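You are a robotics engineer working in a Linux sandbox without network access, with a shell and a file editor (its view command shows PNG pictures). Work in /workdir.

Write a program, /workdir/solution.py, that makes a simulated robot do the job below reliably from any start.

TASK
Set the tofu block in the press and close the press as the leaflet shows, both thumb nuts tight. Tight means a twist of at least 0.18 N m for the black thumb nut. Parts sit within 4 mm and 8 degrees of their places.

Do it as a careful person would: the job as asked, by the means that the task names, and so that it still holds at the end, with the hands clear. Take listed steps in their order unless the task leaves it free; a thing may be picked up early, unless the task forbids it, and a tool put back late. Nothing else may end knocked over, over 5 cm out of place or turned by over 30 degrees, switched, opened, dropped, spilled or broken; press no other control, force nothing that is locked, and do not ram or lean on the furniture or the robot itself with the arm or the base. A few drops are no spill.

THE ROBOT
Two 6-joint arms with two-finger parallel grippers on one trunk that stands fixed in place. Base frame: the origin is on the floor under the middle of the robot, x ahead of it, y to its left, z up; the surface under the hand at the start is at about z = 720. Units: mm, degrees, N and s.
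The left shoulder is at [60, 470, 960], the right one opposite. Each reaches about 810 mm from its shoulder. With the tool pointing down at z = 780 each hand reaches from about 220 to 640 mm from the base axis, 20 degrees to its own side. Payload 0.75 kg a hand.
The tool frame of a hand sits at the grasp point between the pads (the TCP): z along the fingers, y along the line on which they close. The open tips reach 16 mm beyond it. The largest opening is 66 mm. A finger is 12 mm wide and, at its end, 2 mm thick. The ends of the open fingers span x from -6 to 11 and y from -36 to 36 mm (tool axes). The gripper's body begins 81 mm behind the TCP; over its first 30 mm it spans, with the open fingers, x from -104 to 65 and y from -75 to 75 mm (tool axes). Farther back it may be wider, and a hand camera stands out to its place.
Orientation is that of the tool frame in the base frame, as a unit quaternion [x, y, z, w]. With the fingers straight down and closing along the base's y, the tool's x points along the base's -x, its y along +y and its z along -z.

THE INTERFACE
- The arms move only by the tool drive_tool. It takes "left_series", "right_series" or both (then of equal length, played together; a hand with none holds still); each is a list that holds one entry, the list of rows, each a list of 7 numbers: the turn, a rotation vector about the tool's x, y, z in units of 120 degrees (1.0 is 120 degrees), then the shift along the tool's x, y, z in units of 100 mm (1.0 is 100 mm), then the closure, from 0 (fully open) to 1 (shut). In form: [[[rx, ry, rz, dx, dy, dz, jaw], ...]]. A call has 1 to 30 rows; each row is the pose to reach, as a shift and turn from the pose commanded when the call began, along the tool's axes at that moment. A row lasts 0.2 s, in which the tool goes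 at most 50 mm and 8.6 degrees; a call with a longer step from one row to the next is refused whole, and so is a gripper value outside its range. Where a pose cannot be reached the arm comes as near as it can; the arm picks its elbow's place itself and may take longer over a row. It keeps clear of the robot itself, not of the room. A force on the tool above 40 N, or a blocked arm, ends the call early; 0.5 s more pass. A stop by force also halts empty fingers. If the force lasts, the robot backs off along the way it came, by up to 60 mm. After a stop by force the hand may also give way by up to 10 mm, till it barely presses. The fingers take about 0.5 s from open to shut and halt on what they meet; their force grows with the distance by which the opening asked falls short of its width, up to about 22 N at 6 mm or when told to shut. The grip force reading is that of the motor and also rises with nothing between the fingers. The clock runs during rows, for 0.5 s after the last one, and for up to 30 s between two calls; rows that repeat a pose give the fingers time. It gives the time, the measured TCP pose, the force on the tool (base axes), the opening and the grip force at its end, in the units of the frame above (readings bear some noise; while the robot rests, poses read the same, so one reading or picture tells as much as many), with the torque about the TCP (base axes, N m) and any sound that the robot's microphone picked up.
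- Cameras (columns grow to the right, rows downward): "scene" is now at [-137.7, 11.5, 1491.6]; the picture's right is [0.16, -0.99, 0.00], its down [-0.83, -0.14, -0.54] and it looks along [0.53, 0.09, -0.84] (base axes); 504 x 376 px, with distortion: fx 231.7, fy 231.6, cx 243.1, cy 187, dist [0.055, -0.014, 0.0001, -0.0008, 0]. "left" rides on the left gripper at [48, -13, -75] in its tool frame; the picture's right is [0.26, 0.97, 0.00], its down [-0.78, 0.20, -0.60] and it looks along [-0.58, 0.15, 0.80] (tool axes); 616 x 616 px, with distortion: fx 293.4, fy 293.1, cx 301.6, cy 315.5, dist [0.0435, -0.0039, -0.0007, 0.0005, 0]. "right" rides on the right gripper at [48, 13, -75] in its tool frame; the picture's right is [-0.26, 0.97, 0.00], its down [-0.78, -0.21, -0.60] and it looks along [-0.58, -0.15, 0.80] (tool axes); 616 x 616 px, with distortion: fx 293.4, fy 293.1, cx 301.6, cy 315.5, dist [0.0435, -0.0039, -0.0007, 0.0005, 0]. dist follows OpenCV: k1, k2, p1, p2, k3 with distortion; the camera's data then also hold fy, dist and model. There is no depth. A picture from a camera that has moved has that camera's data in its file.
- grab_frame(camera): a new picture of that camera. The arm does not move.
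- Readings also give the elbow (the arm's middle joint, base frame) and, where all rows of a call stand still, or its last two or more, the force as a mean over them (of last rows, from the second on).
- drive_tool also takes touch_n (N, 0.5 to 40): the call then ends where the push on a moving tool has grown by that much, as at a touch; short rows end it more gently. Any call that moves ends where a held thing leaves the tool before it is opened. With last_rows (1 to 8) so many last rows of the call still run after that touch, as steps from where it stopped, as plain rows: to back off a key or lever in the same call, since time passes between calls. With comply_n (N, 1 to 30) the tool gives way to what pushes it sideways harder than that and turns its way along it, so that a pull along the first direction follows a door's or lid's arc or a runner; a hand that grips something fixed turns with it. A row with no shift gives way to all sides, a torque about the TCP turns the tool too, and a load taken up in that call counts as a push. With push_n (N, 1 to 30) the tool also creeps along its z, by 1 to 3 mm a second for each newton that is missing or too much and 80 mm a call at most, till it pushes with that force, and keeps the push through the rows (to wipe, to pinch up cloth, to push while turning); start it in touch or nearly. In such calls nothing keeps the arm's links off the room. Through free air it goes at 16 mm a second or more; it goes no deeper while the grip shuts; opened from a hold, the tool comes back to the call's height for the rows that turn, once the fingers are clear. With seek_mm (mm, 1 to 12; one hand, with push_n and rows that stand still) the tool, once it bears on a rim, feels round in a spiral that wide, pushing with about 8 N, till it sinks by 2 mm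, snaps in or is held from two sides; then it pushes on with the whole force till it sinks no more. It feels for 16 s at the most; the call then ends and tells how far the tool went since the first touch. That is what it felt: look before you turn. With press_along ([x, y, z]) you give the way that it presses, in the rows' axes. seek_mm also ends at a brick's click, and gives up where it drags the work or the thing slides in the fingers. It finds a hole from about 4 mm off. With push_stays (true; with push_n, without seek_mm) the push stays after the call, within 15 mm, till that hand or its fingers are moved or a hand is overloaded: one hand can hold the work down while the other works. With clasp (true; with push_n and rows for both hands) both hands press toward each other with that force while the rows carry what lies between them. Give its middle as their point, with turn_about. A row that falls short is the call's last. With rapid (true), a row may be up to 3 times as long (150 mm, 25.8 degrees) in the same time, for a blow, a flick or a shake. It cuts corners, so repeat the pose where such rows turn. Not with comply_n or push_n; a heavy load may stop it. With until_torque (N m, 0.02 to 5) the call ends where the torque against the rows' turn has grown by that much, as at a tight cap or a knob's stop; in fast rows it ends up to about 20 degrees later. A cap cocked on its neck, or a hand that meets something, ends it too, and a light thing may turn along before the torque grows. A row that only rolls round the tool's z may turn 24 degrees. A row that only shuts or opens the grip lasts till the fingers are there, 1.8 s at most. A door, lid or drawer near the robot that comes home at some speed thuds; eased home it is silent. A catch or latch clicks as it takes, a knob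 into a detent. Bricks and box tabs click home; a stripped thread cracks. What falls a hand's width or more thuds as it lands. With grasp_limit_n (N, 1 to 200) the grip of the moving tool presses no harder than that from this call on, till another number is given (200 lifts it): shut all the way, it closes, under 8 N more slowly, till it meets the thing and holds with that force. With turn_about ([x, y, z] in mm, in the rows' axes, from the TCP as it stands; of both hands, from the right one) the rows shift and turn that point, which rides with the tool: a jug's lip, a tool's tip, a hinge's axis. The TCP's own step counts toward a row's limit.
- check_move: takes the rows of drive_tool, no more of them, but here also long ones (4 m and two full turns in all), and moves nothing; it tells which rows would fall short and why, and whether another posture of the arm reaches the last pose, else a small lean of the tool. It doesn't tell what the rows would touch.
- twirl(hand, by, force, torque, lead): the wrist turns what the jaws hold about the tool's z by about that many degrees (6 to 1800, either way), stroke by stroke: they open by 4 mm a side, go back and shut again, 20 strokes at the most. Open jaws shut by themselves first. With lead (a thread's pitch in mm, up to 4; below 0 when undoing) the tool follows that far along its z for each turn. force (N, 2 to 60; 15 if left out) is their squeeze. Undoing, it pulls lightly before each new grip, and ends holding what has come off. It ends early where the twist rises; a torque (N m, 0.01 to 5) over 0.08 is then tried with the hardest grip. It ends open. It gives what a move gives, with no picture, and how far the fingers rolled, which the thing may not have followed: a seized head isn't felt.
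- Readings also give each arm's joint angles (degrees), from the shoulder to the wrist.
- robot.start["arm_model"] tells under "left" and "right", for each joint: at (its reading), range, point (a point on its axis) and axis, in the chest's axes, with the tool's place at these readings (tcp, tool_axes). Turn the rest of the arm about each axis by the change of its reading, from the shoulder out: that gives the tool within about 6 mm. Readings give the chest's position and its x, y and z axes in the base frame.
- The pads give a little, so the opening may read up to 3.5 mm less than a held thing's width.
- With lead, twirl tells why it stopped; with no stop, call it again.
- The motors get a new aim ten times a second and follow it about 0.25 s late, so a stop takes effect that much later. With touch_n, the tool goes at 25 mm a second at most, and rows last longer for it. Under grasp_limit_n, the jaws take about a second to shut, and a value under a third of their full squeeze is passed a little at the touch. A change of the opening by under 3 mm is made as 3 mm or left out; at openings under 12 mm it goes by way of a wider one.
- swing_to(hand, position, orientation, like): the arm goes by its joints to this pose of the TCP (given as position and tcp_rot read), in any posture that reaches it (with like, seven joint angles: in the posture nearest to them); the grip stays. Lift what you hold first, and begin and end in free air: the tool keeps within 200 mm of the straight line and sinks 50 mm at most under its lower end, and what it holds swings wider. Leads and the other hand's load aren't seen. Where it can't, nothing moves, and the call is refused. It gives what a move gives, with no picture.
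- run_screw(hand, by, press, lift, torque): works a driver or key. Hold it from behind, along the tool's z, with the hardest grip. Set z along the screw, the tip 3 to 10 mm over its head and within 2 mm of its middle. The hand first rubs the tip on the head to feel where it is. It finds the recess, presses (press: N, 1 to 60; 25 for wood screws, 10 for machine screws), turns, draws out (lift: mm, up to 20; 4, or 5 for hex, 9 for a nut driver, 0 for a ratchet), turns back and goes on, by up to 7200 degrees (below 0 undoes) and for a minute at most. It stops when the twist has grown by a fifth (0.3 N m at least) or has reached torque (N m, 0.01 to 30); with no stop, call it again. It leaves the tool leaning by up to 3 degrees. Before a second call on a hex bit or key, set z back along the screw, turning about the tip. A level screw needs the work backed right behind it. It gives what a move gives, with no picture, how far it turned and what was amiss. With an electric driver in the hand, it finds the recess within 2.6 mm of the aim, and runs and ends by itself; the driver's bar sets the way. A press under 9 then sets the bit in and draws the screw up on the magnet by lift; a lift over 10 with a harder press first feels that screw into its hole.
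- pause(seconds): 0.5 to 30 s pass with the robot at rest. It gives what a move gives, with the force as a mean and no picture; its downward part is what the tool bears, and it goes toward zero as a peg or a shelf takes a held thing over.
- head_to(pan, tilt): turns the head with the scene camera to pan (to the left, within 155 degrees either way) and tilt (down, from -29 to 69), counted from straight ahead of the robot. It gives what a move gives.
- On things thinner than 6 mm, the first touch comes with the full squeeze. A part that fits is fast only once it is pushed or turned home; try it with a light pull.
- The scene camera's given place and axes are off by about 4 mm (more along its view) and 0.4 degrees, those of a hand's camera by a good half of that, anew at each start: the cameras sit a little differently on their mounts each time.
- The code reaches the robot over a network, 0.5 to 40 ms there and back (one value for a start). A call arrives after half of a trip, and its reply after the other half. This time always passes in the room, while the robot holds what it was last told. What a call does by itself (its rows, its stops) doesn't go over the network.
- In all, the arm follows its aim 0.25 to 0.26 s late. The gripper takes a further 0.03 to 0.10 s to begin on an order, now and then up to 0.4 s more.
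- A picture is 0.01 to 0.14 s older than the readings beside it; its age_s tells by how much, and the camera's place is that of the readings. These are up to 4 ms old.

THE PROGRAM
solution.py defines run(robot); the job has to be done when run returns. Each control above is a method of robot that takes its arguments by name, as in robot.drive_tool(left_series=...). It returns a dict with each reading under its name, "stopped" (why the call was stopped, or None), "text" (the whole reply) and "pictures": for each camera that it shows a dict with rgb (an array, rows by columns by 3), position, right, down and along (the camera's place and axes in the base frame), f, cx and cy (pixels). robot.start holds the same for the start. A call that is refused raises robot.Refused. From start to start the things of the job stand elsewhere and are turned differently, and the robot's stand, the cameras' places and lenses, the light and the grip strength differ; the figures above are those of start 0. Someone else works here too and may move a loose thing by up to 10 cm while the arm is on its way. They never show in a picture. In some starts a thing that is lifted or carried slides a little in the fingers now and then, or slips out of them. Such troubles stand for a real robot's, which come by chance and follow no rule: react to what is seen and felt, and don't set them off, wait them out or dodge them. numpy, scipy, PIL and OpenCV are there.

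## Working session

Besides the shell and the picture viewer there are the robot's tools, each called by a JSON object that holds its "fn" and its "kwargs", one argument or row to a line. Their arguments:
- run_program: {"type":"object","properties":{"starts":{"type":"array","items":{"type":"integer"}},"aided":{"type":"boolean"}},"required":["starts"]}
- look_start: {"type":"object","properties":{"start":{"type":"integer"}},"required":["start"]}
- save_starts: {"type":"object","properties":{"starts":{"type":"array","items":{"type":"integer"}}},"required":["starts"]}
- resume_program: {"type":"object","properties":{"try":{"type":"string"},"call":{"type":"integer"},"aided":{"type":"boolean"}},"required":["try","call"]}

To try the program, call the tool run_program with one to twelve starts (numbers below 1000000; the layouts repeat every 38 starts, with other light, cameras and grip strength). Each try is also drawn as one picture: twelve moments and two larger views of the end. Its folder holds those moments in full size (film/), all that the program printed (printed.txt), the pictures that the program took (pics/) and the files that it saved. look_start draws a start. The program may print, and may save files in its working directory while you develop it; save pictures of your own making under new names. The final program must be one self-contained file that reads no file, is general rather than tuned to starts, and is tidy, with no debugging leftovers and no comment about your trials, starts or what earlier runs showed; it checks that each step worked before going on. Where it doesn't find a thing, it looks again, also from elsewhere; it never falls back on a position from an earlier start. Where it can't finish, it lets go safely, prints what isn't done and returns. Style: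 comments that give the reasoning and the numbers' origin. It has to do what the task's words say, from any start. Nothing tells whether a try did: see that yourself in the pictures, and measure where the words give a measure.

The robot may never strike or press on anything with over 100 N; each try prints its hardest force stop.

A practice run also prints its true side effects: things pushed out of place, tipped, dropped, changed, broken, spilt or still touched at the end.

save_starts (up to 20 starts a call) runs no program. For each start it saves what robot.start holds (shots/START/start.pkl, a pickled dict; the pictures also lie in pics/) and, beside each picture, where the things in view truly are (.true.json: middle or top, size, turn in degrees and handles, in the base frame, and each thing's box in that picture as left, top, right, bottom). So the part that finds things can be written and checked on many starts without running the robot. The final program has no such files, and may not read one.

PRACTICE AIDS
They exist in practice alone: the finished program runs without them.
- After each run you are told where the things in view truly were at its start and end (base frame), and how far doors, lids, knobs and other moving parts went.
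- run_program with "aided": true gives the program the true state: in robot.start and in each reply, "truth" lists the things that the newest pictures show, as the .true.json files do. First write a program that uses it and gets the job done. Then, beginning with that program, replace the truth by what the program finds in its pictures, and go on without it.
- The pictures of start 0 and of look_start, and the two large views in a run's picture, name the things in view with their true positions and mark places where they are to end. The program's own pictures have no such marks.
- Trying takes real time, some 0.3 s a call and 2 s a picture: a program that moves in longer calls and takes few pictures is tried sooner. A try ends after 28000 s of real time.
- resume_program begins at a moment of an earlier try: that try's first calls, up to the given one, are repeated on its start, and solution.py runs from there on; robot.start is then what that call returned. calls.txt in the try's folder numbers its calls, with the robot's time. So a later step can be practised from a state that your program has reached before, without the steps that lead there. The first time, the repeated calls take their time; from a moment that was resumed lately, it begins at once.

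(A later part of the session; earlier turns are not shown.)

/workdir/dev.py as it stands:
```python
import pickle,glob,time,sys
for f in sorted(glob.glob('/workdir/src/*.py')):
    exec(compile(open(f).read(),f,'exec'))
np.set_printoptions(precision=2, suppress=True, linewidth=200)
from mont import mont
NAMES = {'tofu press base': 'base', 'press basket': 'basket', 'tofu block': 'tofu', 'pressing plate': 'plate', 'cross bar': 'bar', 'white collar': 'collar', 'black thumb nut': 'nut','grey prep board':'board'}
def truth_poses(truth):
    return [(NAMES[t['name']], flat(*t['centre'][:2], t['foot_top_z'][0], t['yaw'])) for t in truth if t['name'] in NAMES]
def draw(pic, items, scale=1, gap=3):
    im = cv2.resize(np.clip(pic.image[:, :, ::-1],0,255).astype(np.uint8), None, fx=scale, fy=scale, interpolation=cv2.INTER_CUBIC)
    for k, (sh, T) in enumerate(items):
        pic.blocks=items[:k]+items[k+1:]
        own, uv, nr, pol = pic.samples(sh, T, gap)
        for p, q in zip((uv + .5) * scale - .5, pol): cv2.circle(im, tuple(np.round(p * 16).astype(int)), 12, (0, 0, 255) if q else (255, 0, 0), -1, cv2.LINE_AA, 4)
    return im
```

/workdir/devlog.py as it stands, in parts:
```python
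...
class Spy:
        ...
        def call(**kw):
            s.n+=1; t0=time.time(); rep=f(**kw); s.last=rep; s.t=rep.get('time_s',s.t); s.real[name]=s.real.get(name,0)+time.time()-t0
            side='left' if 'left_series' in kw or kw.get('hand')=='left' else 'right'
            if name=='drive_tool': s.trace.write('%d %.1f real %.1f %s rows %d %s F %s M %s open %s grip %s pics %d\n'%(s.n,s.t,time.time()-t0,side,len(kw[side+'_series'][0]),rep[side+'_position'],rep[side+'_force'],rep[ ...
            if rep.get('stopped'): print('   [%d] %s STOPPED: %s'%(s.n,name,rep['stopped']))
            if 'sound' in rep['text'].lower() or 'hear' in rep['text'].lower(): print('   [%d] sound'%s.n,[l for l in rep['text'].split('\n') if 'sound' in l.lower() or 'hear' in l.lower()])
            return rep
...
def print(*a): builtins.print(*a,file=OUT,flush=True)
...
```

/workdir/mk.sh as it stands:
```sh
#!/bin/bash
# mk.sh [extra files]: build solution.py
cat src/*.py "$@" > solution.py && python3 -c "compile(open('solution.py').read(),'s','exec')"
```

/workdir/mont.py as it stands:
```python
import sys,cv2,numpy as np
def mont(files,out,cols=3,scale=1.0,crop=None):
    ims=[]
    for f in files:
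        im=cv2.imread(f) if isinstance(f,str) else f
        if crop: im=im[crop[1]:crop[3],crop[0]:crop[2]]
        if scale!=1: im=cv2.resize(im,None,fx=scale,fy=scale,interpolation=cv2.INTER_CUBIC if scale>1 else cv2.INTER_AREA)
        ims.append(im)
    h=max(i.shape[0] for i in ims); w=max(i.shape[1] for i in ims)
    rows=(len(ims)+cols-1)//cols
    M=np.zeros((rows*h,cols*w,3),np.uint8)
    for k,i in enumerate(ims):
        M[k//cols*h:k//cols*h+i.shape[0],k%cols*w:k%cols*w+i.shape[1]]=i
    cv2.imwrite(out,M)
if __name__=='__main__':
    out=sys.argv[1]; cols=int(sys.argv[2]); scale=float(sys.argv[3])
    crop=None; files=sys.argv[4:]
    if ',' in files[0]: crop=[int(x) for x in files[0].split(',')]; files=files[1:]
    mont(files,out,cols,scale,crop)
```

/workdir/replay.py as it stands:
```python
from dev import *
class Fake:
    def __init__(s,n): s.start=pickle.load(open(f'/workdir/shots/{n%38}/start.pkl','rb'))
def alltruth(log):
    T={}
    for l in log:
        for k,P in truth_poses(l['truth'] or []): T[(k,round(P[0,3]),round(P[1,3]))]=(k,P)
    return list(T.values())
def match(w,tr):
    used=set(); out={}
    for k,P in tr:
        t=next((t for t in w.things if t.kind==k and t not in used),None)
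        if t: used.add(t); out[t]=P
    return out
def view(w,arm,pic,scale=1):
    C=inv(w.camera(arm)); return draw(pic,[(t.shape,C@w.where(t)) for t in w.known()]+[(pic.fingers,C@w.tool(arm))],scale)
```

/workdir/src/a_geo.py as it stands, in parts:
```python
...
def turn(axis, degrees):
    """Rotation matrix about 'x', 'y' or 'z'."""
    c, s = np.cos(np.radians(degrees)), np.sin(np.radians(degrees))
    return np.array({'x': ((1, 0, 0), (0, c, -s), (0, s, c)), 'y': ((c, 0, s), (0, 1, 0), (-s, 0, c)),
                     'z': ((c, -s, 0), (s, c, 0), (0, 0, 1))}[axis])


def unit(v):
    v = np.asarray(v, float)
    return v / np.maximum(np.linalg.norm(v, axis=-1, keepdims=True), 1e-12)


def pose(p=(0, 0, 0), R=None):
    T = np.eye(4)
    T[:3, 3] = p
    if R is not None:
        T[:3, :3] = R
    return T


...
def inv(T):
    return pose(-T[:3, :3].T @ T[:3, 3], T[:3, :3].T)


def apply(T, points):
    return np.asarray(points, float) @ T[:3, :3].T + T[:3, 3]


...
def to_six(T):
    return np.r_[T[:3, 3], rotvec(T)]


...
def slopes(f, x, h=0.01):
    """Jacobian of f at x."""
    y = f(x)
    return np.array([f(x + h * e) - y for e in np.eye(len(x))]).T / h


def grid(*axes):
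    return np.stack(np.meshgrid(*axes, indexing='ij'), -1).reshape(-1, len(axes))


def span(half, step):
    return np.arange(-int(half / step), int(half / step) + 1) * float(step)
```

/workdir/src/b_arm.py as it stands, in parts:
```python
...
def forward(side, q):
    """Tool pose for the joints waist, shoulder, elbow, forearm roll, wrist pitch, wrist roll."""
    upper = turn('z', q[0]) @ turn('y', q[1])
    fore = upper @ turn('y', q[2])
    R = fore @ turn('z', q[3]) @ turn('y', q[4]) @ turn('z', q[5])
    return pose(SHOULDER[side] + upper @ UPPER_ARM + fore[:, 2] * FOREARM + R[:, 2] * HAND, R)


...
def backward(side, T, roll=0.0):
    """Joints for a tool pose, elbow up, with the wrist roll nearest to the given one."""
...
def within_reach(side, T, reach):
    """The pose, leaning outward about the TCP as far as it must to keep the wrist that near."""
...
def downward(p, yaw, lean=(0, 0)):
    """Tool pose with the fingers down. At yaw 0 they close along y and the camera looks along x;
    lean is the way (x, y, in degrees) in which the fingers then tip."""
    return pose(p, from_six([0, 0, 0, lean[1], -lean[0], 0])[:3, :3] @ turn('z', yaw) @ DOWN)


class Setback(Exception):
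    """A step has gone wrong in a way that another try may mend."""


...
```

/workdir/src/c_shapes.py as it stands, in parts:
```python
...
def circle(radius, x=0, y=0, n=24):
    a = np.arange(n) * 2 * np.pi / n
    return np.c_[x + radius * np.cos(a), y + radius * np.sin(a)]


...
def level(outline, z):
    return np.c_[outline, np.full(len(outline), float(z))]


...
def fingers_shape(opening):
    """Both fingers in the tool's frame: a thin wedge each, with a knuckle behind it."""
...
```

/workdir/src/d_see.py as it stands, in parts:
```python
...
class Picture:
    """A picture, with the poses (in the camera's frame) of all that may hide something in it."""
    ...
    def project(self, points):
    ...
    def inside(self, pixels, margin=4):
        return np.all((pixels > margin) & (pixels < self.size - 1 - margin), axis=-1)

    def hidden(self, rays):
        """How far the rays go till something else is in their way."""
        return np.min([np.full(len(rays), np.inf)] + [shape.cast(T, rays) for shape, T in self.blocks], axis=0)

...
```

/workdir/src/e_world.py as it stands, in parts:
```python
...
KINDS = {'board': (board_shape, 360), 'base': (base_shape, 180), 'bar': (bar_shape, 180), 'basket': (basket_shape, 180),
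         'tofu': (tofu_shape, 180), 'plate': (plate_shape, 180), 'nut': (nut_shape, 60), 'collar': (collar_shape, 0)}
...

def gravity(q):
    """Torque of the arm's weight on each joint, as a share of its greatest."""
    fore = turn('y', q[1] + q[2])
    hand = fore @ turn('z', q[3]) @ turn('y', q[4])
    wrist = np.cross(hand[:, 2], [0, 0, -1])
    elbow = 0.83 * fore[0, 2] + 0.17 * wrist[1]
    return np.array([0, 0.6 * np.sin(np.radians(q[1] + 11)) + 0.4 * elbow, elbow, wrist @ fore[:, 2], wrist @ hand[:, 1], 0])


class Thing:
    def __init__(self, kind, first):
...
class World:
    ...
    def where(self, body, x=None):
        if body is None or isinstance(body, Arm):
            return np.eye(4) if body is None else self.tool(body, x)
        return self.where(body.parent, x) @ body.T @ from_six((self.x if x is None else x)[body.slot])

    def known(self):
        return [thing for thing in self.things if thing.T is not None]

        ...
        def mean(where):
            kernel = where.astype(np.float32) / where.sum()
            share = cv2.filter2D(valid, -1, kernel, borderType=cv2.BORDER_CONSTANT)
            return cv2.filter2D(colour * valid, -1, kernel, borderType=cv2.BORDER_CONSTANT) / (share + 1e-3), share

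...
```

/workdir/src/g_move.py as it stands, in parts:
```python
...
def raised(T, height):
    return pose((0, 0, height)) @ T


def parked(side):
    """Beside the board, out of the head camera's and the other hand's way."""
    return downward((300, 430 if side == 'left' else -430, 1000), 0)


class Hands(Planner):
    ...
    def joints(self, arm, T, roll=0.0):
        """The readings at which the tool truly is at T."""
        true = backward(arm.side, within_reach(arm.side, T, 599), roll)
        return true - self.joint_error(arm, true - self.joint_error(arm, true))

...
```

View /workdir/runs/026_start13/film.png

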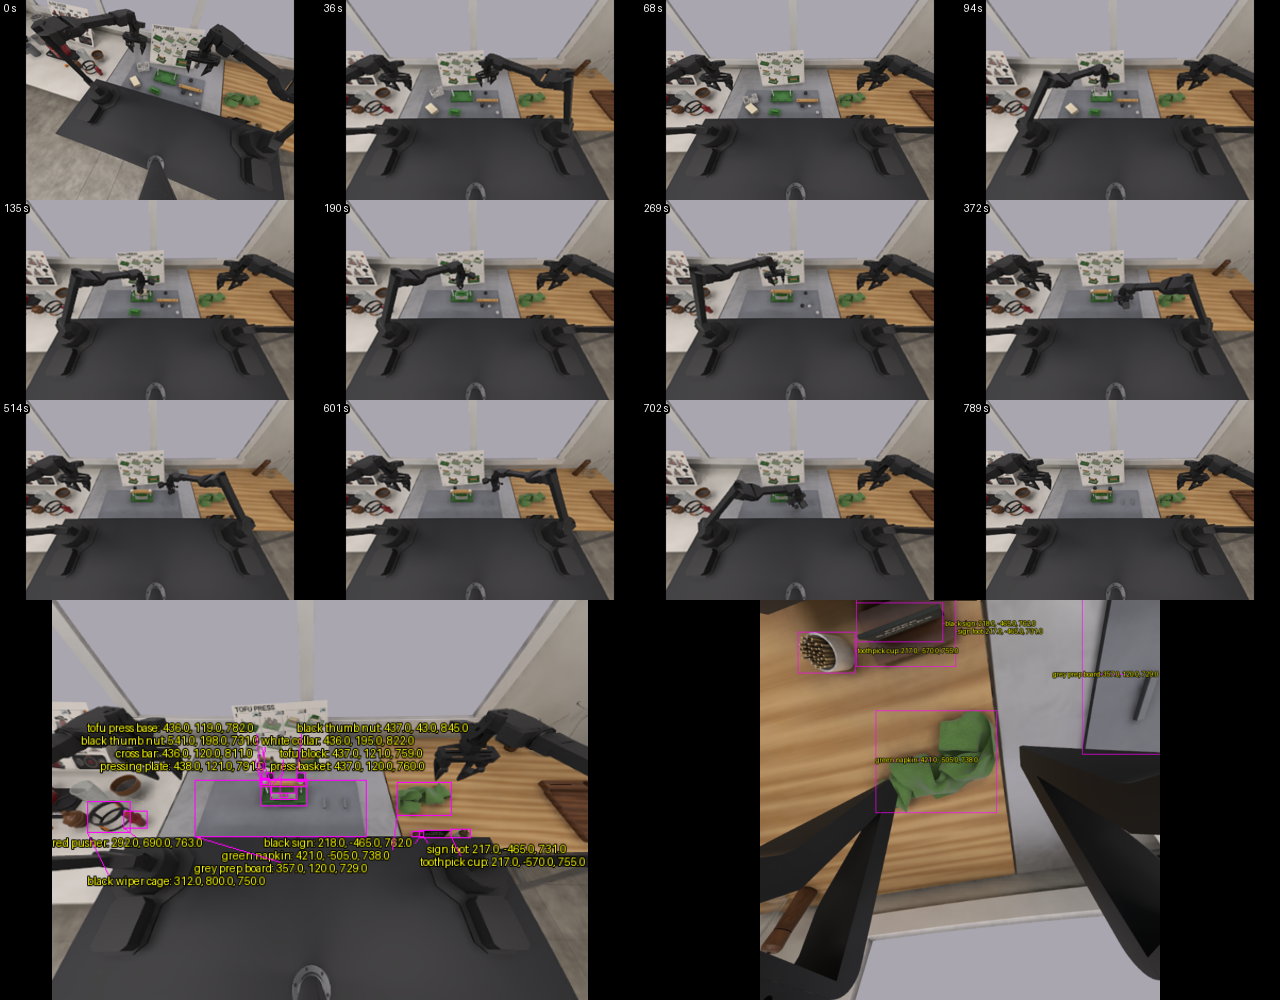

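```bash
cd /workdir; cp -r src src_bak2; python3 - <<'E'
import re
s=open('src/b_arm.py').read()
head,rest=s.split('class Setback(Exception):')
grav='''def gravity(q):
    """Torque of the arm's weight on each joint, as a share of its greatest."""
    fore = turn('y', q[1] + q[2])
    hand = fore @ turn('z', q[3]) @ turn('y', q[4])
    wrist = np.cross(hand[:, 2], [0, 0, -1])
    elbow = 0.83 * fore[0, 2] + 0.17 * wrist[1]
    return np.array([0, 0.6 * np.sin(np.radians(q[1] + 11)) + 0.4 * elbow, elbow, wrist @ fore[:, 2], wrist @ hand[:, 1], 0])


'''
e=open('src/e_world.py').read(); assert grav in e; open('src/e_world.py','w').write(e.replace(grav,''))
new=head+grav+'''def trail(q, way):
    """Reading minus command of each joint while it rises (way 1) or falls (-1); at 0, the middle of
    the band in which friction holds it. Fitted to the joint readings of slow moves in free air."""
    load = gravity(q)[1]
    sag = np.array([0, 0.14 + 1.84 * load, 0.41, 0, 0, 0])
    friction = np.array([0.14, 0.46 + 0.96 * load, 0.44, 0.14, 0.26, 0.22])
    return sag - way * friction


class Setback(Exception):
    """A step has gone wrong in a way that another try may mend."""


class Arm:
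    """One arm, as its motors know it.

    Each joint is a soft spring with dry friction. The commands lead by what it trails, joint by
    joint, so that the tool goes straight also where joints reverse. A joint that is to stay is
    commanded to the middle of its band; at the band's edge it would creep on with every call.
    """

    def __init__(self, robot, side):
        self.robot, self.side, self.mirror = robot, side, -1 if side == 'left' else 1
        self.take(robot.start)
        self.aim, self.jaw = self.q.copy(), 0.0

    def take(self, reply):
        """Keep a reply. Joint angles and pose are both rounded, so the two are merged."""
        T = pose(reply[self.side + '_position'], Rotation.from_quat(reply[self.side + '_tcp_rot']).as_matrix())
        read = np.array(reply[self.side + '_joint angles'])[[0, 1, 3, 4, 5, 6]] * [self.mirror, 1, 1, self.mirror, 1, self.mirror]

        def misfit(q):
            return np.r_[to_six(inv(T) @ forward(self.side, q)) / ([0.1] * 3 + [0.06] * 3), (q - read) / 0.05]

        self.q = read - np.linalg.lstsq(slopes(misfit, read), misfit(read), rcond=None)[0]
        self.opening = reply[self.side + '_opening']
        self.twist = -T[:3, 2] @ reply[self.side + '_moment']     # against a clockwise roll
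        self.reply = reply

    def swing(self, q):
        """Go there by the joints. Unlike rows, this names the command itself, which is then known."""
        aim = q - trail(q, 0)
        T = forward(self.side, aim)
        like = np.insert(aim * [self.mirror, 1, 1, self.mirror, 1, self.mirror], 2, 0)
        self.take(self.robot.swing_to(hand=self.side, position=T[:3, 3].tolist(), like=like.tolist(),
                                      orientation=Rotation.from_matrix(T[:3, :3]).as_quat().tolist()))
        self.aim = aim

    def drive(self, rows, **options):
        """Play rows. Returns why they were stopped, or None."""
        reply = self.robot.drive_tool(**{self.side + '_series': [rows]}, **options)
        self.take(reply)
        if reply['stopped']:                                # the robot has dropped the command that it had
            self.swing(self.q)
        return reply['stopped']

    def send(self, aims, **options):
        """Play joint commands as rows, with further rows between those that lie too far apart."""
        path, last = [], self.aim
        for q in aims:
            step = to_six(inv(forward(self.side, last)) @ forward(self.side, q))
            n = int(max(np.linalg.norm(step[:3]) / 46, np.linalg.norm(step[3:]) / (8 if np.any((q - last)[:5]) else 23))) + 1
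            path += [last + (q - last) * (k + 1) / n for k in range(n)]
            last = q
        for first in range(0, len(path), 20):
            part, origin = path[first:first + 20], inv(forward(self.side, self.aim))
            steps = [to_six(origin @ forward(self.side, q)) for q in part]
            stop = self.drive([[*(s[3:] / 120).tolist(), *(s[:3] / 100).tolist(), self.jaw] for s in steps], **options)
            if stop:
                raise Setback('the %s arm was %s' % (self.side, stop))
            self.aim = part[-1].copy()

    def follow(self, path):
        """Bring the joint readings along a path."""
        at, way, aims = self.q, np.zeros(6), []
        for q in path:
            moves = np.abs(q - at) > [0.04, 0.04, 0.12, 0.03, 0.03, 0.03]
            at, way = np.where(moves, q, at), np.where(moves, np.sign(q - at), way)
            aims.append(at - trail(at, way))
        self.send(aims + aims[-1:])

    def line(self, start, q, step):
        """Path between two sets of joints on which the TCP goes straight."""
        a, b = forward(self.side, start), forward(self.side, q)
        n = int(max(np.linalg.norm(b[:3, 3] - a[:3, 3]) / step, np.abs(q - start).max() / 7)) + 1
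        path = []
        for f in np.arange(1, n) / n:
            between = start + f * (q - start)
            T = pose(a[:3, 3] + f * (b[:3, 3] - a[:3, 3]), forward(self.side, between)[:3, :3])
            path.append(backward(self.side, within_reach(self.side, T, 602), between[5]))
        return path + [q]

    def roll(self, degrees, step=22.0, rest=0, **options):
        """Turn the last joint alone, and rest for some rows. Above 0 is clockwise from behind the hand."""
        turns = np.r_[np.linspace(0, degrees, 2 + int(abs(degrees) / step))[1:], [degrees] * rest]
        self.send([self.aim + [0, 0, 0, 0, 0, a] for a in turns], **options)

    def grip(self, opening, force=200, slowly=False):
        """Bring the fingers to that opening (mm), pressing with at most that force."""
        for _ in range(3):                                  # a thing that shifts between closing pads stops the call
            ramp = np.linspace(self.opening, opening, 2 + slowly * int(abs(self.opening - opening) / 3.5))[1:]
            rows = [[0] * 6 + [float(np.clip(1 - width / 66, 0, 1))] for width in [*ramp, opening]]
            self.jaw = rows[-1][-1]
            if not self.drive(rows, grasp_limit_n=force):
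                return
        raise Setback('the %s fingers do not get to their opening' % self.side)
'''
open('src/b_arm.py','w').write(new)
E
cat > exp11.py <<'E'

def run(robot):
    np.set_printoptions(precision=2, suppress=True, linewidth=200)
    rng=np.random.default_rng(0)
    a=Arm(robot,'left'); b=Arm(robot,'right')
    for arm in (a,b): arm.swing(backward(arm.side, parked(arm.side)))
    def P(arm): return forward(arm.side,arm.q)
    def go(arm,T,step): 
        arm.follow(arm.line(arm.q,backward(arm.side,T),step)); return P(arm)[:3,3]-T[:3,3]
    for place in ((400,200),(430,100),(440,50)):
        T=downward((*place,930),-40); print(place,backward('left',T))
        E=[]
        for k in range(4):
            e1=go(a,raised(T,45),35); e2=go(a,raised(T,15),8)
            p=P(a)[:3,3]
            for s in (1,-1,1): a.follow([a.q+[0,0,0,0.3*s,0.3*s,0]]); a.follow([a.q-[0,0,0,0.3*s,0.3*s,0]])
            e4=P(a)[:3,3]-p
            e3=go(a,T,3.5); print(e1,e2,'settle',e4,e3)
        p=P(a)[:3,3]; t=a.reply['time_s']; a.swing(a.q); print('swing',P(a)[:3,3]-p,a.reply['time_s']-t)
        p=P(a)[:3,3]; a.follow([a.q]); print('stay',P(a)[:3,3]-p)
        for d in (-150,300,-300,150):
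            p=P(a)[:3,3]; q5=a.q[5]; a.roll(d); print('roll',P(a)[:3,3]-p,a.q[5]-q5,a.twist,a.reply['left_moment'])
E
./mk.sh exp11.py
```

```text
(no output)
```

{"fn": "run_program", "kwargs": {
  "starts": [0],
  "aided": true
}}

```text
start 0: the program ran to its end; ended at 168 s after 128 calls; force stops 0; side effects: none; picture: runs/027_start0/film.png
truly, at the start (base frame, mm): press basket middle [526.0, 248.0, 752.0], turned 97.0 degrees; tofu block middle [319.0, 313.0, 747.0], turned 51.0 degrees; pressing plate middle [298.0, 106.0, 743.0], turned -117.0 degrees; cross bar middle [437.0, -205.0, 745.0], turned -90.0 degrees; white collar middle [387.0, -370.0, 725.0], turned -101.0 degrees; white collar middle [361.0, -273.0, 734.0], turned 171.0 degrees; black thumb nut middle [309.0, -34.0, 740.0], turned -139.0 degrees; black thumb nut middle [294.0, -255.0, 740.0], turned -162.0 degrees; grey prep board middle [407.0, 20.0, 729.0], turned -90.0 degrees; tofu press base middle [487.0, 20.0, 782.0], turned -90.0 degrees
truly, at the end (base frame, mm): press basket middle [526.0, 248.0, 752.0], turned 97.0 degrees; tofu block middle [319.0, 313.0, 747.0], turned 51.0 degrees; pressing plate middle [298.0, 106.0, 743.0], turned -117.0 degrees; cross bar middle [437.0, -205.0, 745.0], turned -90.0 degrees; white collar middle [387.0, -370.0, 725.0], turned -101.0 degrees; white collar middle [361.0, -273.0, 734.0], turned 171.0 degrees; black thumb nut middle [309.0, -34.0, 740.0], turned -139.0 degrees; black thumb nut middle [294.0, -255.0, 740.0], turned -162.0 degrees; tofu press base middle [487.0, 20.0, 782.0], turned -90.0 degrees; grey prep board middle [407.0, 20.0, 729.0], turned -90.0 degrees; black sign middle [268.0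, -565.0, 762.0], turned -90.0 degrees; sign foot middle [267.0, -565.0, 731.0], turned -90.0 degrees; tofu press leaflet middle [745.0, -13.0, 853.0], turned -96.0 degrees; toothpick cup middle [267.0, -670.0, 755.0], turned 90.0 degrees; green napkin middle [471.0, -605.0, 738.0], its own corners [[543.0, -727.0, 721.0], [516.0, -637.0, 721.0], [410.0, -557.0, 722.0], [541.0, -621.0, 721.0]], 21% lying open
(400, 200) [-38.45  18.18  90.62   0.    71.21   1.55]
[-0.68  0.21  0.91] [0.61 0.63 0.64] settle [ 0.31 -1.22  0.28] [0.42 0.2  0.12]
[-0.51  0.81 -0.7 ] [-1.02  0.2   1.01] settle [-3.75  1.73  1.4 ] [1.3 0.6 0. ]
[ 1.11 -0.73  2.29] [ 0.52 -0.72  0.42] settle [-2.09  0.84  0.8 ] [0.72 0.2  0.21]
[ 1.11 -0.39 -0.17] [ 0.71 -0.1   0.11] settle [-0.74 -0.29  0.98] [1.   0.46 0.03]
swing [-0.28  0.41 -0.1 ] 0.7999999999999972
stay [0.07 0.02 0.21]
roll [0.46 0.35 0.08] -149.51571548847417 0.03982282716143258 [0.03, 0.02, 0.04]
roll [ 0.21 -0.5   0.3 ] 298.89192371887304 0.020036193297834008 [0.0, -0.01, 0.02]
roll [ 0.15 -0.54  0.15] -299.30403177922244 0.020324265566865285 [-0.06, 0.01, 0.02]
roll [-0.48  0.59  0.05] 149.19122870794334 -0.00027999475860054646 [0.05, 0.01, 0.0]
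(430, 100) [-45.    36.28  60.77   0.    82.95  -5.  ]
[-0.95 -1.08 -0.49] [-0.27  0.18 -1.12] settle [0.79 0.18 2.93] [-0.37  0.47 -0.32]
[ 0.57 -0.09 -3.1 ] [-0.63  0.85 -0.29] settle [-0.84 -0.72  1.92] [ 0.47 -0.06 -0.38]
[ 0.4  -0.28  1.93] [ 0.32 -0.62 -0.5 ] settle [ 0.38 -1.62  7.3 ] [ 0.25 -0.03 -1.69]
[ 0.33 -0.14  1.4 ] [-0.12  0.91  0.42] settle [-0.98 -1.39  0.09] [ 0.36  0.43 -2.  ]
swing [-0.    0.   -0.19] 0.7999999999999972
stay [ 0.11 -0.11  1.6 ]
roll [ 0.23 -0.12 -1.51] -149.32392237939 0.03011616673767078 [-0.04, -0.01, 0.03]
roll [-0.17 -0.01  0.32] 298.7144677890493 -0.009903311259601673 [-0.03, -0.07, -0.01]
roll [-0.05  0.03  0.21] -299.0886984975732 -0.029915156528811014 [-0.02, -0.06, -0.03]
roll [0.52 0.09 0.63] 148.8776112183865 0.010059263764769672 [-0.01, -0.03, 0.01]
(440, 50) [-47.86  49.62  36.4    0.    93.98  -7.86]
[0.18 0.2  3.99] [ 0.41 -0.38  4.51] settle [-1.21  0.28  7.99] [0.39 0.62 3.5 ]
[ 0.66 -0.88  6.52] [ 0.22 -0.12  1.3 ] settle [-0.92  0.1   6.11] [0.21 0.66 0.52]
[ 1.4  -1.01  4.26] [-0.19  0.89  2.11] settle [-2.39  1.78  1.01] [ 0.13  0.5  -2.08]
[ 0.79 -0.3   3.1 ] [-0.87  0.56  0.33] settle [-0.93 -0.15 -4.99] [-0.47 -0.29 -0.5 ]
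swing [-0.17  0.27 -0.48] 0.6999999999999886
stay [-0.01 -0.08  0.09]
roll [ 0.24  0.04 -1.51] -149.37765157176383 -0.0098272299793388 [0.05, 0.07, -0.01]
roll [0.17 0.22 1.5 ] 298.7973421115487 0.020159322897670206 [0.04, 0.04, 0.02]
roll [ 0.03 -0.33  1.58] -298.69404838678975 0.010301747775698956 [0.06, 0.05, 0.01]
roll [ 0.11 -0.   -0.08] 148.580255605661 -0.010115569489654733 [-0.03, -0.02, -0.01]
```

```bash
cd /workdir; export OMP_NUM_THREADS=1 OPENBLAS_NUM_THREADS=1; cat t11.py | head -50; cat > t20.py <<'E'
from dev import *
import json
from collections import defaultdict
shapes={k:v[0]() for k,v in KINDS.items()}
def colour(pic,shape,T):
    pts=apply(T,(shape.cloud-(shape.low+shape.high)/2)*0.8+(shape.low+shape.high)/2)
    px=pic.project(pts); keep=pic.inside(px)&(pic.hidden(unit(pts))>np.linalg.norm(pts,axis=1))
    if keep.mean()<0.4: return None
    some=pic.log[::4,::4].reshape(-1,3); grey=np.median(some-some.mean(1,keepdims=True),axis=0)
    c=pic.log[px[keep,1].astype(int),px[keep,0].astype(int)]-grey
    u=px[keep].mean(0); r=max(6,np.linalg.norm(px[keep]-u,axis=1).max()*1.3+3); ring=u+circle(r,n=40); ring=ring[pic.inside(ring)].astype(int)
    g=pic.log[ring[:,1],ring[:,0]]-grey
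    return np.median(c[:,0]-c[:,2]),np.median(c[:,1]-(c[:,0]+c[:,2])/2),np.median(c[:,0]-c[:,2])-np.median(g[:,0]-g[:,2])
S=defaultdict(list)
for n in range(38):
    st=pickle.load(open(f'shots/{n}/start.pkl','rb')); d=st['pictures']['scene']; pic=Picture(d)
    tr=json.load(open(glob.glob(f'shots/{n}/pics/*scene.true.json')[0])); tr=tr if isinstance(tr,list) else tr['things']
    view=inv(pose(d['position'],np.c_[d['right'],d['down'],d['along']]))
    for k,T in truth_poses(tr):
        if k in('tofu','basket'):
            c=colour(pic,shapes[k],view@T)
            if c: S['head',k].append(c)
for f in glob.glob('runs/026*/log.pkl')+glob.glob('runs/024*/log.pkl'):
    for l in pickle.load(open(f,'rb'))[2:45]:
        pic=Picture(dict(l['pic'],rgb=cv2.imdecode(l['pic']['rgb'],1)))
        items=[(k,T) for k,T in l['poses'] if k!='board']
        for i,(k,T) in enumerate(items):
            pic.blocks=[(shapes[a],U) for j,(a,U) in enumerate(items) if j!=i]+[(fingers_shape(l['opening']),l['tool'])]
            c=colour(pic,shapes[k],T)
            if c: S[f[5:16],k].append(c)
for k in sorted(S,key=lambda k:k[::-1]):
    if k[1] in('tofu','basket','collar'): A=np.array(S[k]); print(k,len(A),'R-B',np.percentile(A[:,0],[0,10,50,90,100]),'rel',np.percentile(A[:,2],[0,10,50,90,100]))
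E
python3 t20.py
```

```text
from replay import *
def errs(w,tr):
    s=''
    for t in w.things:
        if t.T is None: s+=f' {t.kind}:MISSING'; continue
        T=w.where(t); P=min((P for k,P in tr if k==t.kind),key=lambda P:np.linalg.norm(P[:3,3]-T[:3,3]))
        s+=' %s(%.0f %.0f %.0f %.0f)'%(t.kind[:4],*(T[:3,3]-P[:3,3]),wrap(yaw_of(T)-yaw_of(P),t.period or 1e-3))
    return s
def go(n):
    out=[]
    log=pickle.load(open(f'runs/011_start{n}/log.pkl','rb'))[0]
    w=World(Fake(n)); tr=alltruth(log); t0=time.time()
    w.overview(log[0]['pic'])
    out.append(errs(w,tr))
    for a in w.arms:
        L=[l for l in log if l['side']==a.side]
        a.q=L[0]['q']; a.opening=L[0]['opening']; w.calibrate(a,L[0]['pic'])
        for i in range(5):
            l=L[i]; a.q=l['q']; pic=w.observe(a,l['pic']); seen=[t.seen for t in w.things]; w.review(pic,a)
            out.append(f'{a.side[0]}{i} '+' '.join(('%s%.2f'%(t.kind[:4],t.last[0]) if getattr(t,'last',None) else '')+('' if s_ else '+' if t.seen else '!') for t,s_ in zip(w.things,seen) if t.seen or getattr(t,'last',None)))
            if len(sys.argv)>1: cv2.imwrite(f'v/{n}{a.side[0]}{i}.png',cv2.rotate(view(w,a,pic,1.5),cv2.ROTATE_180))
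    return f'{n} {time.time()-t0:.0f}s '+'\n'.join(out if len(sys.argv)>1 else out[:0])+'\n   '+errs(w,tr)
    return f'{n} {time.time()-t0:.0f}s '+' '.join('%.2f'%getattr(t,'score',0) for t in w.things)+'\n   '+errs(w,tr)
if __name__=='__main__':
    from multiprocessing import Pool
    for r in Pool(2).map(go,[int(a) for a in sys.argv[1:]] or (0,3,6,9,11,13,15,30,33,36)): print(r)
('024_start0/', 'basket') 12 R-B [0.03 0.03 0.04 0.04 0.05] rel [0.05 0.05 0.06 0.07 0.08]
('026_start11', 'basket') 23 R-B [-0.    0.02  0.03  0.06  0.12] rel [-0.01 -0.    0.08  0.1   0.11]
('026_start13', 'basket') 18 R-B [-0.06 -0.05  0.03  0.05  0.06] rel [-0.05 -0.02  0.06  0.09  0.1 ]
('026_start26', 'basket') 16 R-B [0.02 0.03 0.05 0.07 0.07] rel [0.04 0.04 0.06 0.09 0.1 ]
('026_start3/', 'basket') 17 R-B [0.02 0.03 0.04 0.05 0.05] rel [-0.03  0.02  0.04  0.08  0.09]
('head', 'basket') 38 R-B [-0.04 -0.01  0.04  0.05  0.07] rel [0.01 0.05 0.07 0.09 0.09]
('024_start0/', 'collar') 35 R-B [-0.03 -0.03  0.01  0.03  0.04] rel [-0.03  0.    0.02  0.08  0.08]
('026_start11', 'collar') 35 R-B [-0.03 -0.02  0.01  0.06  0.11] rel [-0.04 -0.03  0.02  0.09  0.1 ]
('026_start13', 'collar') 16 R-B [0.01 0.02 0.03 0.04 0.06] rel [0.08 0.08 0.08 0.09 0.09]
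('026_start26', 'collar') 26 R-B [-0.05 -0.    0.02  0.06  0.07] rel [-0.01  0.04  0.06  0.08  0.08]
('026_start3/', 'collar') 26 R-B [-0.05 -0.02  0.01  0.04  0.06] rel [-0.45 -0.1   0.02  0.09  0.1 ]
('024_start0/', 'tofu') 17 R-B [0.12 0.13 0.15 0.17 0.19] rel [0.11 0.14 0.18 0.21 0.24]
('026_start11', 'tofu') 28 R-B [0.04 0.05 0.18 0.19 0.21] rel [0.06 0.08 0.2  0.21 0.21]
('026_start13', 'tofu') 14 R-B [0.14 0.15 0.17 0.2  0.2 ] rel [0.15 0.15 0.19 0.24 0.25]
('026_start26', 'tofu') 12 R-B [-0.02  0.03  0.12  0.14  0.15] rel [0.03 0.04 0.11 0.15 0.16]
('026_start3/', 'tofu') 15 R-B [0.01 0.05 0.15 0.18 0.2 ] rel [0.04 0.08 0.16 0.2  0.22]
('head', 'tofu') 38 R-B [-0.    0.09  0.15  0.19  0.2 ] rel [0.05 0.13 0.2  0.24 0.24]
```

```bash
cd /workdir; export OMP_NUM_THREADS=1 OPENBLAS_NUM_THREADS=1; cat > t21.py <<'E'
exec(open('t20.py').read().split('S=defaultdict')[0])
ims=[]
def crop(pic,T,txt):
    u=pic.project(apply(T,(0,0,20))); r=int(max(25,75*pic.focal[0]/np.linalg.norm(T[:3,3])))
    im=cv2.getRectSubPix(np.clip(pic.image,0,255).astype(np.uint8)[:,:,::-1].copy(),(2*r,2*r),tuple(map(float,u))); im=cv2.resize(im,(190,190)); cv2.putText(im,txt,(2,14),0,.45,(0,0,255)); ims.append(im)
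for f in glob.glob('runs/026*/log.pkl'):
    for n,l in enumerate(pickle.load(open(f,'rb'))[:45]):
        pic=Picture(dict(l['pic'],rgb=cv2.imdecode(l['pic']['rgb'],1)))
        items=[(k,T) for k,T in l['poses'] if k!='board']
        for i,(k,T) in enumerate(items):
            if k not in('tofu',): continue
            pic.blocks=[(shapes[a],U) for j,(a,U) in enumerate(items) if j!=i]+[(fingers_shape(l['opening']),l['tool'])]
            c=colour(pic,shapes[k],T)
            if c and c[0]<0.12: crop(pic,T,'%s %d %.2f %.2f'%(f[14:16],n,c[0],c[2]))
for n in range(38):
    st=pickle.load(open(f'shots/{n}/start.pkl','rb')); d=st['pictures']['scene']; pic=Picture(d)
    tr=json.load(open(glob.glob(f'shots/{n}/pics/*scene.true.json')[0])); tr=tr if isinstance(tr,list) else tr['things']
    view=inv(pose(d['position'],np.c_[d['right'],d['down'],d['along']]))
    for k,T in truth_poses(tr):
        if k in('tofu',):
            c=colour(pic,shapes[k],view@T)
            if c and c[0]<0.12: crop(pic,view@T,'h%d %.2f %.2f'%(n,c[0],c[2]))
mont(ims[:32],'v/a.png',8,1)
E
python3 t21.py
```

```text
(no output)
```

View /workdir/v/a.png

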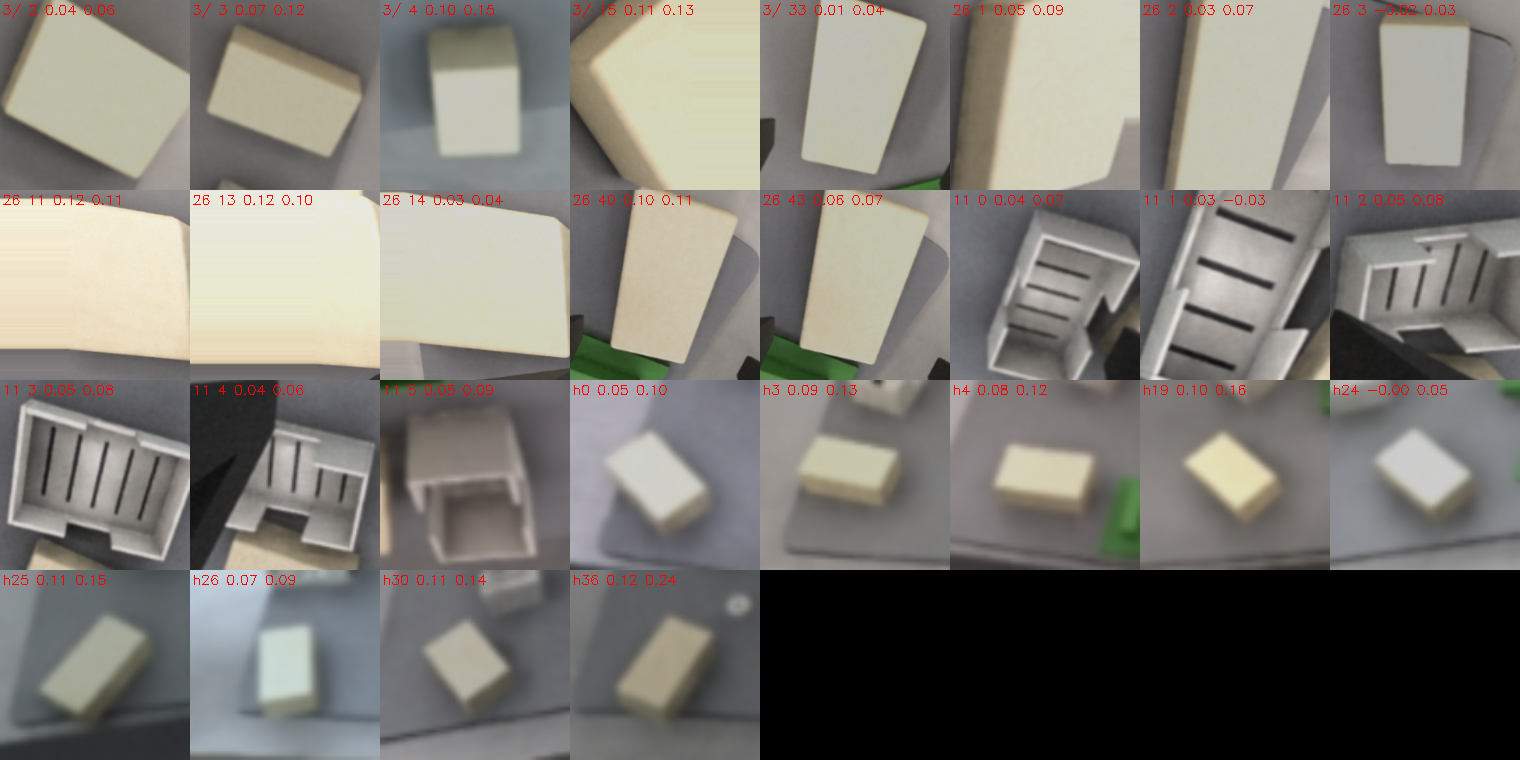

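```bash
cd /workdir; export OMP_NUM_THREADS=1 OPENBLAS_NUM_THREADS=1; python3 - <<'E'
s=open('t20.py').read()
a=s.index('def colour'); b=s.index('S=defaultdict')
s=s[:a]+'''def colour(pic,shape,T):
    pts=apply(T,level(grid(span(36,3),span(18,3)),shape.high[2]))
    px=pic.project(pts); keep=pic.inside(px)&(pic.hidden(unit(pts))>np.linalg.norm(pts,axis=1))
    if keep.mean()<0.4: return None
    c=pic.log[px[keep,1].astype(int),px[keep,0].astype(int)].mean(1)
    return np.diff(np.percentile(c,[10,90]))[0],0,np.diff(np.percentile(c,[25,75]))[0]
'''+s[b:]
s=s.replace("('tofu','basket','collar')","('tofu','basket')")
open('t20.py','w').write(s)
E
python3 t20.py; cat replay.py
```

```text
('024_start0/', 'basket') 15 R-B [0.04 0.15 0.57 1.37 1.49] rel [0.02 0.08 0.27 0.38 0.42]
('026_start11', 'basket') 21 R-B [0.15 0.41 1.   1.32 1.4 ] rel [0.04 0.07 0.38 0.51 0.68]
('026_start13', 'basket') 21 R-B [0.04 0.14 0.72 1.05 1.11] rel [0.02 0.07 0.39 0.58 0.6 ]
('026_start26', 'basket') 13 R-B [0.36 0.42 0.66 0.88 1.19] rel [0.15 0.17 0.31 0.4  0.44]
('026_start3/', 'basket') 18 R-B [0.09 0.21 0.46 0.74 1.37] rel [0.06 0.12 0.23 0.35 0.37]
('head', 'basket') 38 R-B [0.19 0.23 0.32 1.16 1.32] rel [0.09 0.11 0.16 0.61 0.98]
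('024_start0/', 'tofu') 17 R-B [0.01 0.02 0.12 0.26 0.28] rel [0.01 0.01 0.07 0.13 0.14]
('026_start11', 'tofu') 28 R-B [0.02 0.02 0.03 0.49 0.92] rel [0.01 0.01 0.02 0.24 0.43]
('026_start13', 'tofu') 14 R-B [0.03 0.03 0.09 0.27 0.28] rel [0.01 0.02 0.05 0.14 0.14]
('026_start26', 'tofu') 10 R-B [0.01 0.01 0.04 0.07 0.08] rel [0.   0.01 0.02 0.04 0.05]
('026_start3/', 'tofu') 12 R-B [0.01 0.01 0.17 0.29 0.29] rel [0.   0.01 0.09 0.16 0.18]
('head', 'tofu') 38 R-B [0.   0.02 0.03 0.07 0.22] rel [0.   0.01 0.01 0.02 0.03]
from dev import *
class Fake:
    def __init__(s,n): s.start=pickle.load(open(f'/workdir/shots/{n%38}/start.pkl','rb'))
def alltruth(log):
    T={}
    for l in log:
        for k,P in truth_poses(l['truth'] or []): T[(k,round(P[0,3]),round(P[1,3]))]=(k,P)
    return list(T.values())
def match(w,tr):
    used=set(); out={}
    for k,P in tr:
        t=next((t for t in w.things if t.kind==k and t not in used),None)
        if t: used.add(t); out[t]=P
    return out
def view(w,arm,pic,scale=1):
    C=inv(w.camera(arm)); return draw(pic,[(t.shape,C@w.where(t)) for t in w.known()]+[(pic.fingers,C@w.tool(arm))],scale)
```

```bash
cd /workdir; export OMP_NUM_THREADS=1 OPENBLAS_NUM_THREADS=1; python3 - <<'E'
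s=open('t20.py').read()
a=s.index('def colour'); b=s.index('S=defaultdict')
s=s[:a]+'''def colour(pic,shape,T):
    pts=apply(T,level(grid(span(39,3),span(21,3)),shape.high[2]))
    px=pic.project(pts); keep=pic.inside(px)&(pic.hidden(unit(pts))>np.linalg.norm(pts,axis=1))
    if keep.mean()<0.4: return None
    g=pic.log.mean(2); blur=max(1.5,3*pic.focal[0]/np.linalg.norm(T[:3,3]))
    d=np.abs(cv2.GaussianBlur(g,(0,0),blur/3)-cv2.GaussianBlur(g,(0,0),blur))
    c=d[px[keep,1].astype(int),px[keep,0].astype(int)]
    return 100*c.mean(),0,100*np.percentile(c,80)
'''+s[b:]
open('t20.py','w').write(s)
E
python3 t20.py
```

```text
('024_start0/', 'basket') 15 R-B [ 1.07  1.75  5.86  9.23 10.16] rel [ 0.52  2.45 10.41 15.7  17.08]
('026_start11', 'basket') 21 R-B [ 0.69  1.17  9.71 13.04 13.8 ] rel [ 0.87  1.44 15.46 20.61 20.9 ]
('026_start13', 'basket') 21 R-B [ 0.31  1.31  6.29 11.53 11.87] rel [ 0.39  0.78 10.4  17.99 19.45]
('026_start26', 'basket') 12 R-B [2.06 3.18 6.17 8.13 9.76] rel [ 3.55  4.95  9.98 14.76 17.98]
('026_start3/', 'basket') 18 R-B [1.35 1.45 3.85 8.02 9.18] rel [ 1.02  1.93  6.31 13.35 16.71]
('head', 'basket') 38 R-B [ 2.46  2.72  3.66  9.52 11.71] rel [ 3.58  4.26  5.86 17.1  18.48]
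('024_start0/', 'tofu') 17 R-B [0.21 0.26 0.51 2.2  3.74] rel [0.32 0.38 0.63 1.87 4.07]
('026_start11', 'tofu') 28 R-B [ 0.33  0.36  0.43  4.33 10.71] rel [ 0.49  0.54  0.65  7.1  16.45]
('026_start13', 'tofu') 14 R-B [0.25 0.29 1.68 2.48 3.98] rel [0.43 0.46 1.31 2.78 4.88]
('026_start26', 'tofu') 10 R-B [0.13 0.14 0.26 0.44 0.59] rel [0.21 0.23 0.41 0.69 0.93]
('026_start3/', 'tofu') 12 R-B [0.15 0.19 1.23 2.16 3.65] rel [0.24 0.27 1.23 1.98 3.37]
('head', 'tofu') 38 R-B [1.99 2.3  2.88 3.79 6.15] rel [3.6  4.78 5.93 7.89 9.59]
```

```bash
cd /workdir; export OMP_NUM_THREADS=1 OPENBLAS_NUM_THREADS=1; head -22 runs/026_start11/out.txt | cut -c1-170; for s in 3 13 26; do head -10 runs/026_start$s/out.txt | cut -c1-170; done; ls runs/026_start11/pics | head -5; python3 show.py 026_start11 4 0.62 "[0,2,3,4,5,7,8,9]" 1
```

```text
-- call 0 t 0
  pic0 [7] l z1010 base0.61! boar0.66! plat0.95 tofu0.47! bask0.14! nut0.95 nut0.94 coll0.52!
  pic1 [9] l z994 base0.71 boar0.72! bar0.75 plat0.88 tofu0.73 bask0.38! nut0.81 nut0.84 coll0.38!
  pic2 [11] l z959 base0.68 boar0.56! plat0.94 tofu0.22! bask0.15! nut0.79 nut0.77 coll0.95
  pic3 [13] l z969 base0.94 boar0.60! plat0.81 bask0.13! coll0.40!
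  pic4 [15] l z981 boar0.76 plat0.94 tofu0.15! bask0.21! nut0.88
  pic5 [19] r z1001 base0.57! boar0.48! bar0.80 plat0.94 tofu0.25! bask0.20! nut0.92 nut0.91 coll0.78
  pic6 [21] r z1004 base0.85 boar0.47! bar0.93 plat0.99 tofu0.97 bask0.91 nut0.93 nut0.80 coll0.93
  pic7 [23] r z959 base0.90 boar0.58! bar0.98 plat0.96 nut0.86 nut0.79 coll0.87
  pic8 [25] r z966 base0.95 boar0.97 bar0.93 nut0.72 coll0.97
  pic9 [27] r z984 base0.98 boar0.89 bar1.00 nut0.88 coll0.82
-- call 27 t 48.6
== search collar
  pic10 [30] l z908 base0.98 boar0.80 tofu0.96 bask0.94
  pic11 [32] l z911 base1.00 boar0.90 plat0.98 tofu0.98 bask0.99
  pic12 [35] l z909 base0.90 boar0.60! bar0.90 plat0.97 tofu0.96 bask0.94 nut0.93
  pic13 [39] r z916 boar0.80 bar0.97 coll0.41!
  pic14 [41] r z914 boar0.98 bar0.97
  pic15 [43] r z912 base0.99 boar0.98 bar0.98
  pic16 [45] r z911 base0.77 boar0.58! bar0.99 coll0.88
  pic17 [47] r z914 base0.69 boar0.42! bar1.00 tofu0.95 bask0.91 nut0.86 nut0.86 coll0.95
  pic18 [49] r z909 base0.91 boar0.98 bar0.98 nut0.71
-- call 0 t 0
  pic0 [9] l z1002 base0.73 boar0.57! bar0.87 plat0.89 tofu1.00 bask0.94 nut0.93 nut0.92 coll0.80
  pic1 [11] l z959 base0.71 boar0.95 plat0.96 tofu0.97 bask0.93 coll0.98
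  pic2 [13] l z973 base0.99 boar1.00 plat0.96 tofu0.99 bask0.98
  pic3 [15] l z984 boar0.85 plat0.97 tofu1.00 bask0.91 coll1.00
  pic4 [22] r z996 base0.83 boar0.92 bar0.99 plat0.98 tofu0.98 bask0.84 nut0.82 coll0.73
  pic5 [24] r z960 base0.68 boar0.95 bar0.98 plat0.98 nut0.87 nut0.88 coll0.89
  pic6 [26] r z966 base0.99 boar0.82 bar0.98 plat0.94 nut0.80 nut0.70
  pic7 [28] r z982 boar0.90 bar0.96 plat0.78 nut0.91 nut0.86 coll0.67!
-- call 28 t 43.2
-- call 0 t 0
  pic0 [7] l z1003 base0.82 boar0.43! bar0.97 plat0.96 tofu0.98 bask0.94 nut0.91 nut0.95
  pic1 [9] l z1000 base0.80 boar0.66! bar0.95 plat0.85 nut0.88 nut0.88 coll0.86
  pic2 [11] l z958 base0.94 boar0.98 bar0.77 plat0.98 bask0.79 nut0.80 coll0.91
  pic3 [13] l z966 base0.96 boar1.00 tofu1.00 bask0.91
  pic4 [15] l z987 base0.99 boar0.98 plat0.79 tofu0.98 bask0.97
  pic5 [19] r z1000 base0.78 boar0.71 bar0.99 plat0.92 tofu0.81 bask0.74 nut0.95 nut0.90 coll0.76
  pic6 [21] r z1001 base0.85 boar0.72 bar0.87 plat0.92 tofu0.95 bask0.69 nut0.86 nut0.77 coll0.80 coll0.85
  pic7 [23] r z960 base0.96 boar0.98 bar0.79 plat0.56! nut0.93 nut0.80 coll0.93
  pic8 [25] r z967 boar0.92 bar0.63 nut0.89
-- call 0 t 0
  pic0 [9] l z1000 base0.64! boar0.49! bar0.97 plat0.98 bask0.26! nut0.90 nut0.95 coll1.00 coll0.92
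  pic1 [11] l z959 base0.76 boar0.83 plat0.96 tofu0.97 bask0.22! nut0.81 coll0.98 coll0.91
  pic2 [13] l z972 base0.99 boar0.98 plat0.41! tofu0.98 bask0.96 coll0.95
  pic3 [15] l z985 boar0.83 plat0.91 tofu1.00 bask0.77
  pic4 [21] r z997 base0.84 boar0.84 bar0.98 plat0.95 tofu0.71 bask0.80 nut0.86 nut0.77 coll0.89 coll0.69
  pic5 [23] r z961 base0.66 boar0.90 bar0.98 plat0.84 nut0.80 nut0.86 coll0.92
  pic6 [25] r z969 base0.99 boar0.89 bar0.95 nut0.84
  pic7 [27] r z982 boar0.75 bar0.96 nut0.86 coll0.71
-- call 27 t 42.7
000_left.json
000_left.png
000_right.json
000_right.png
000_scene.json
```

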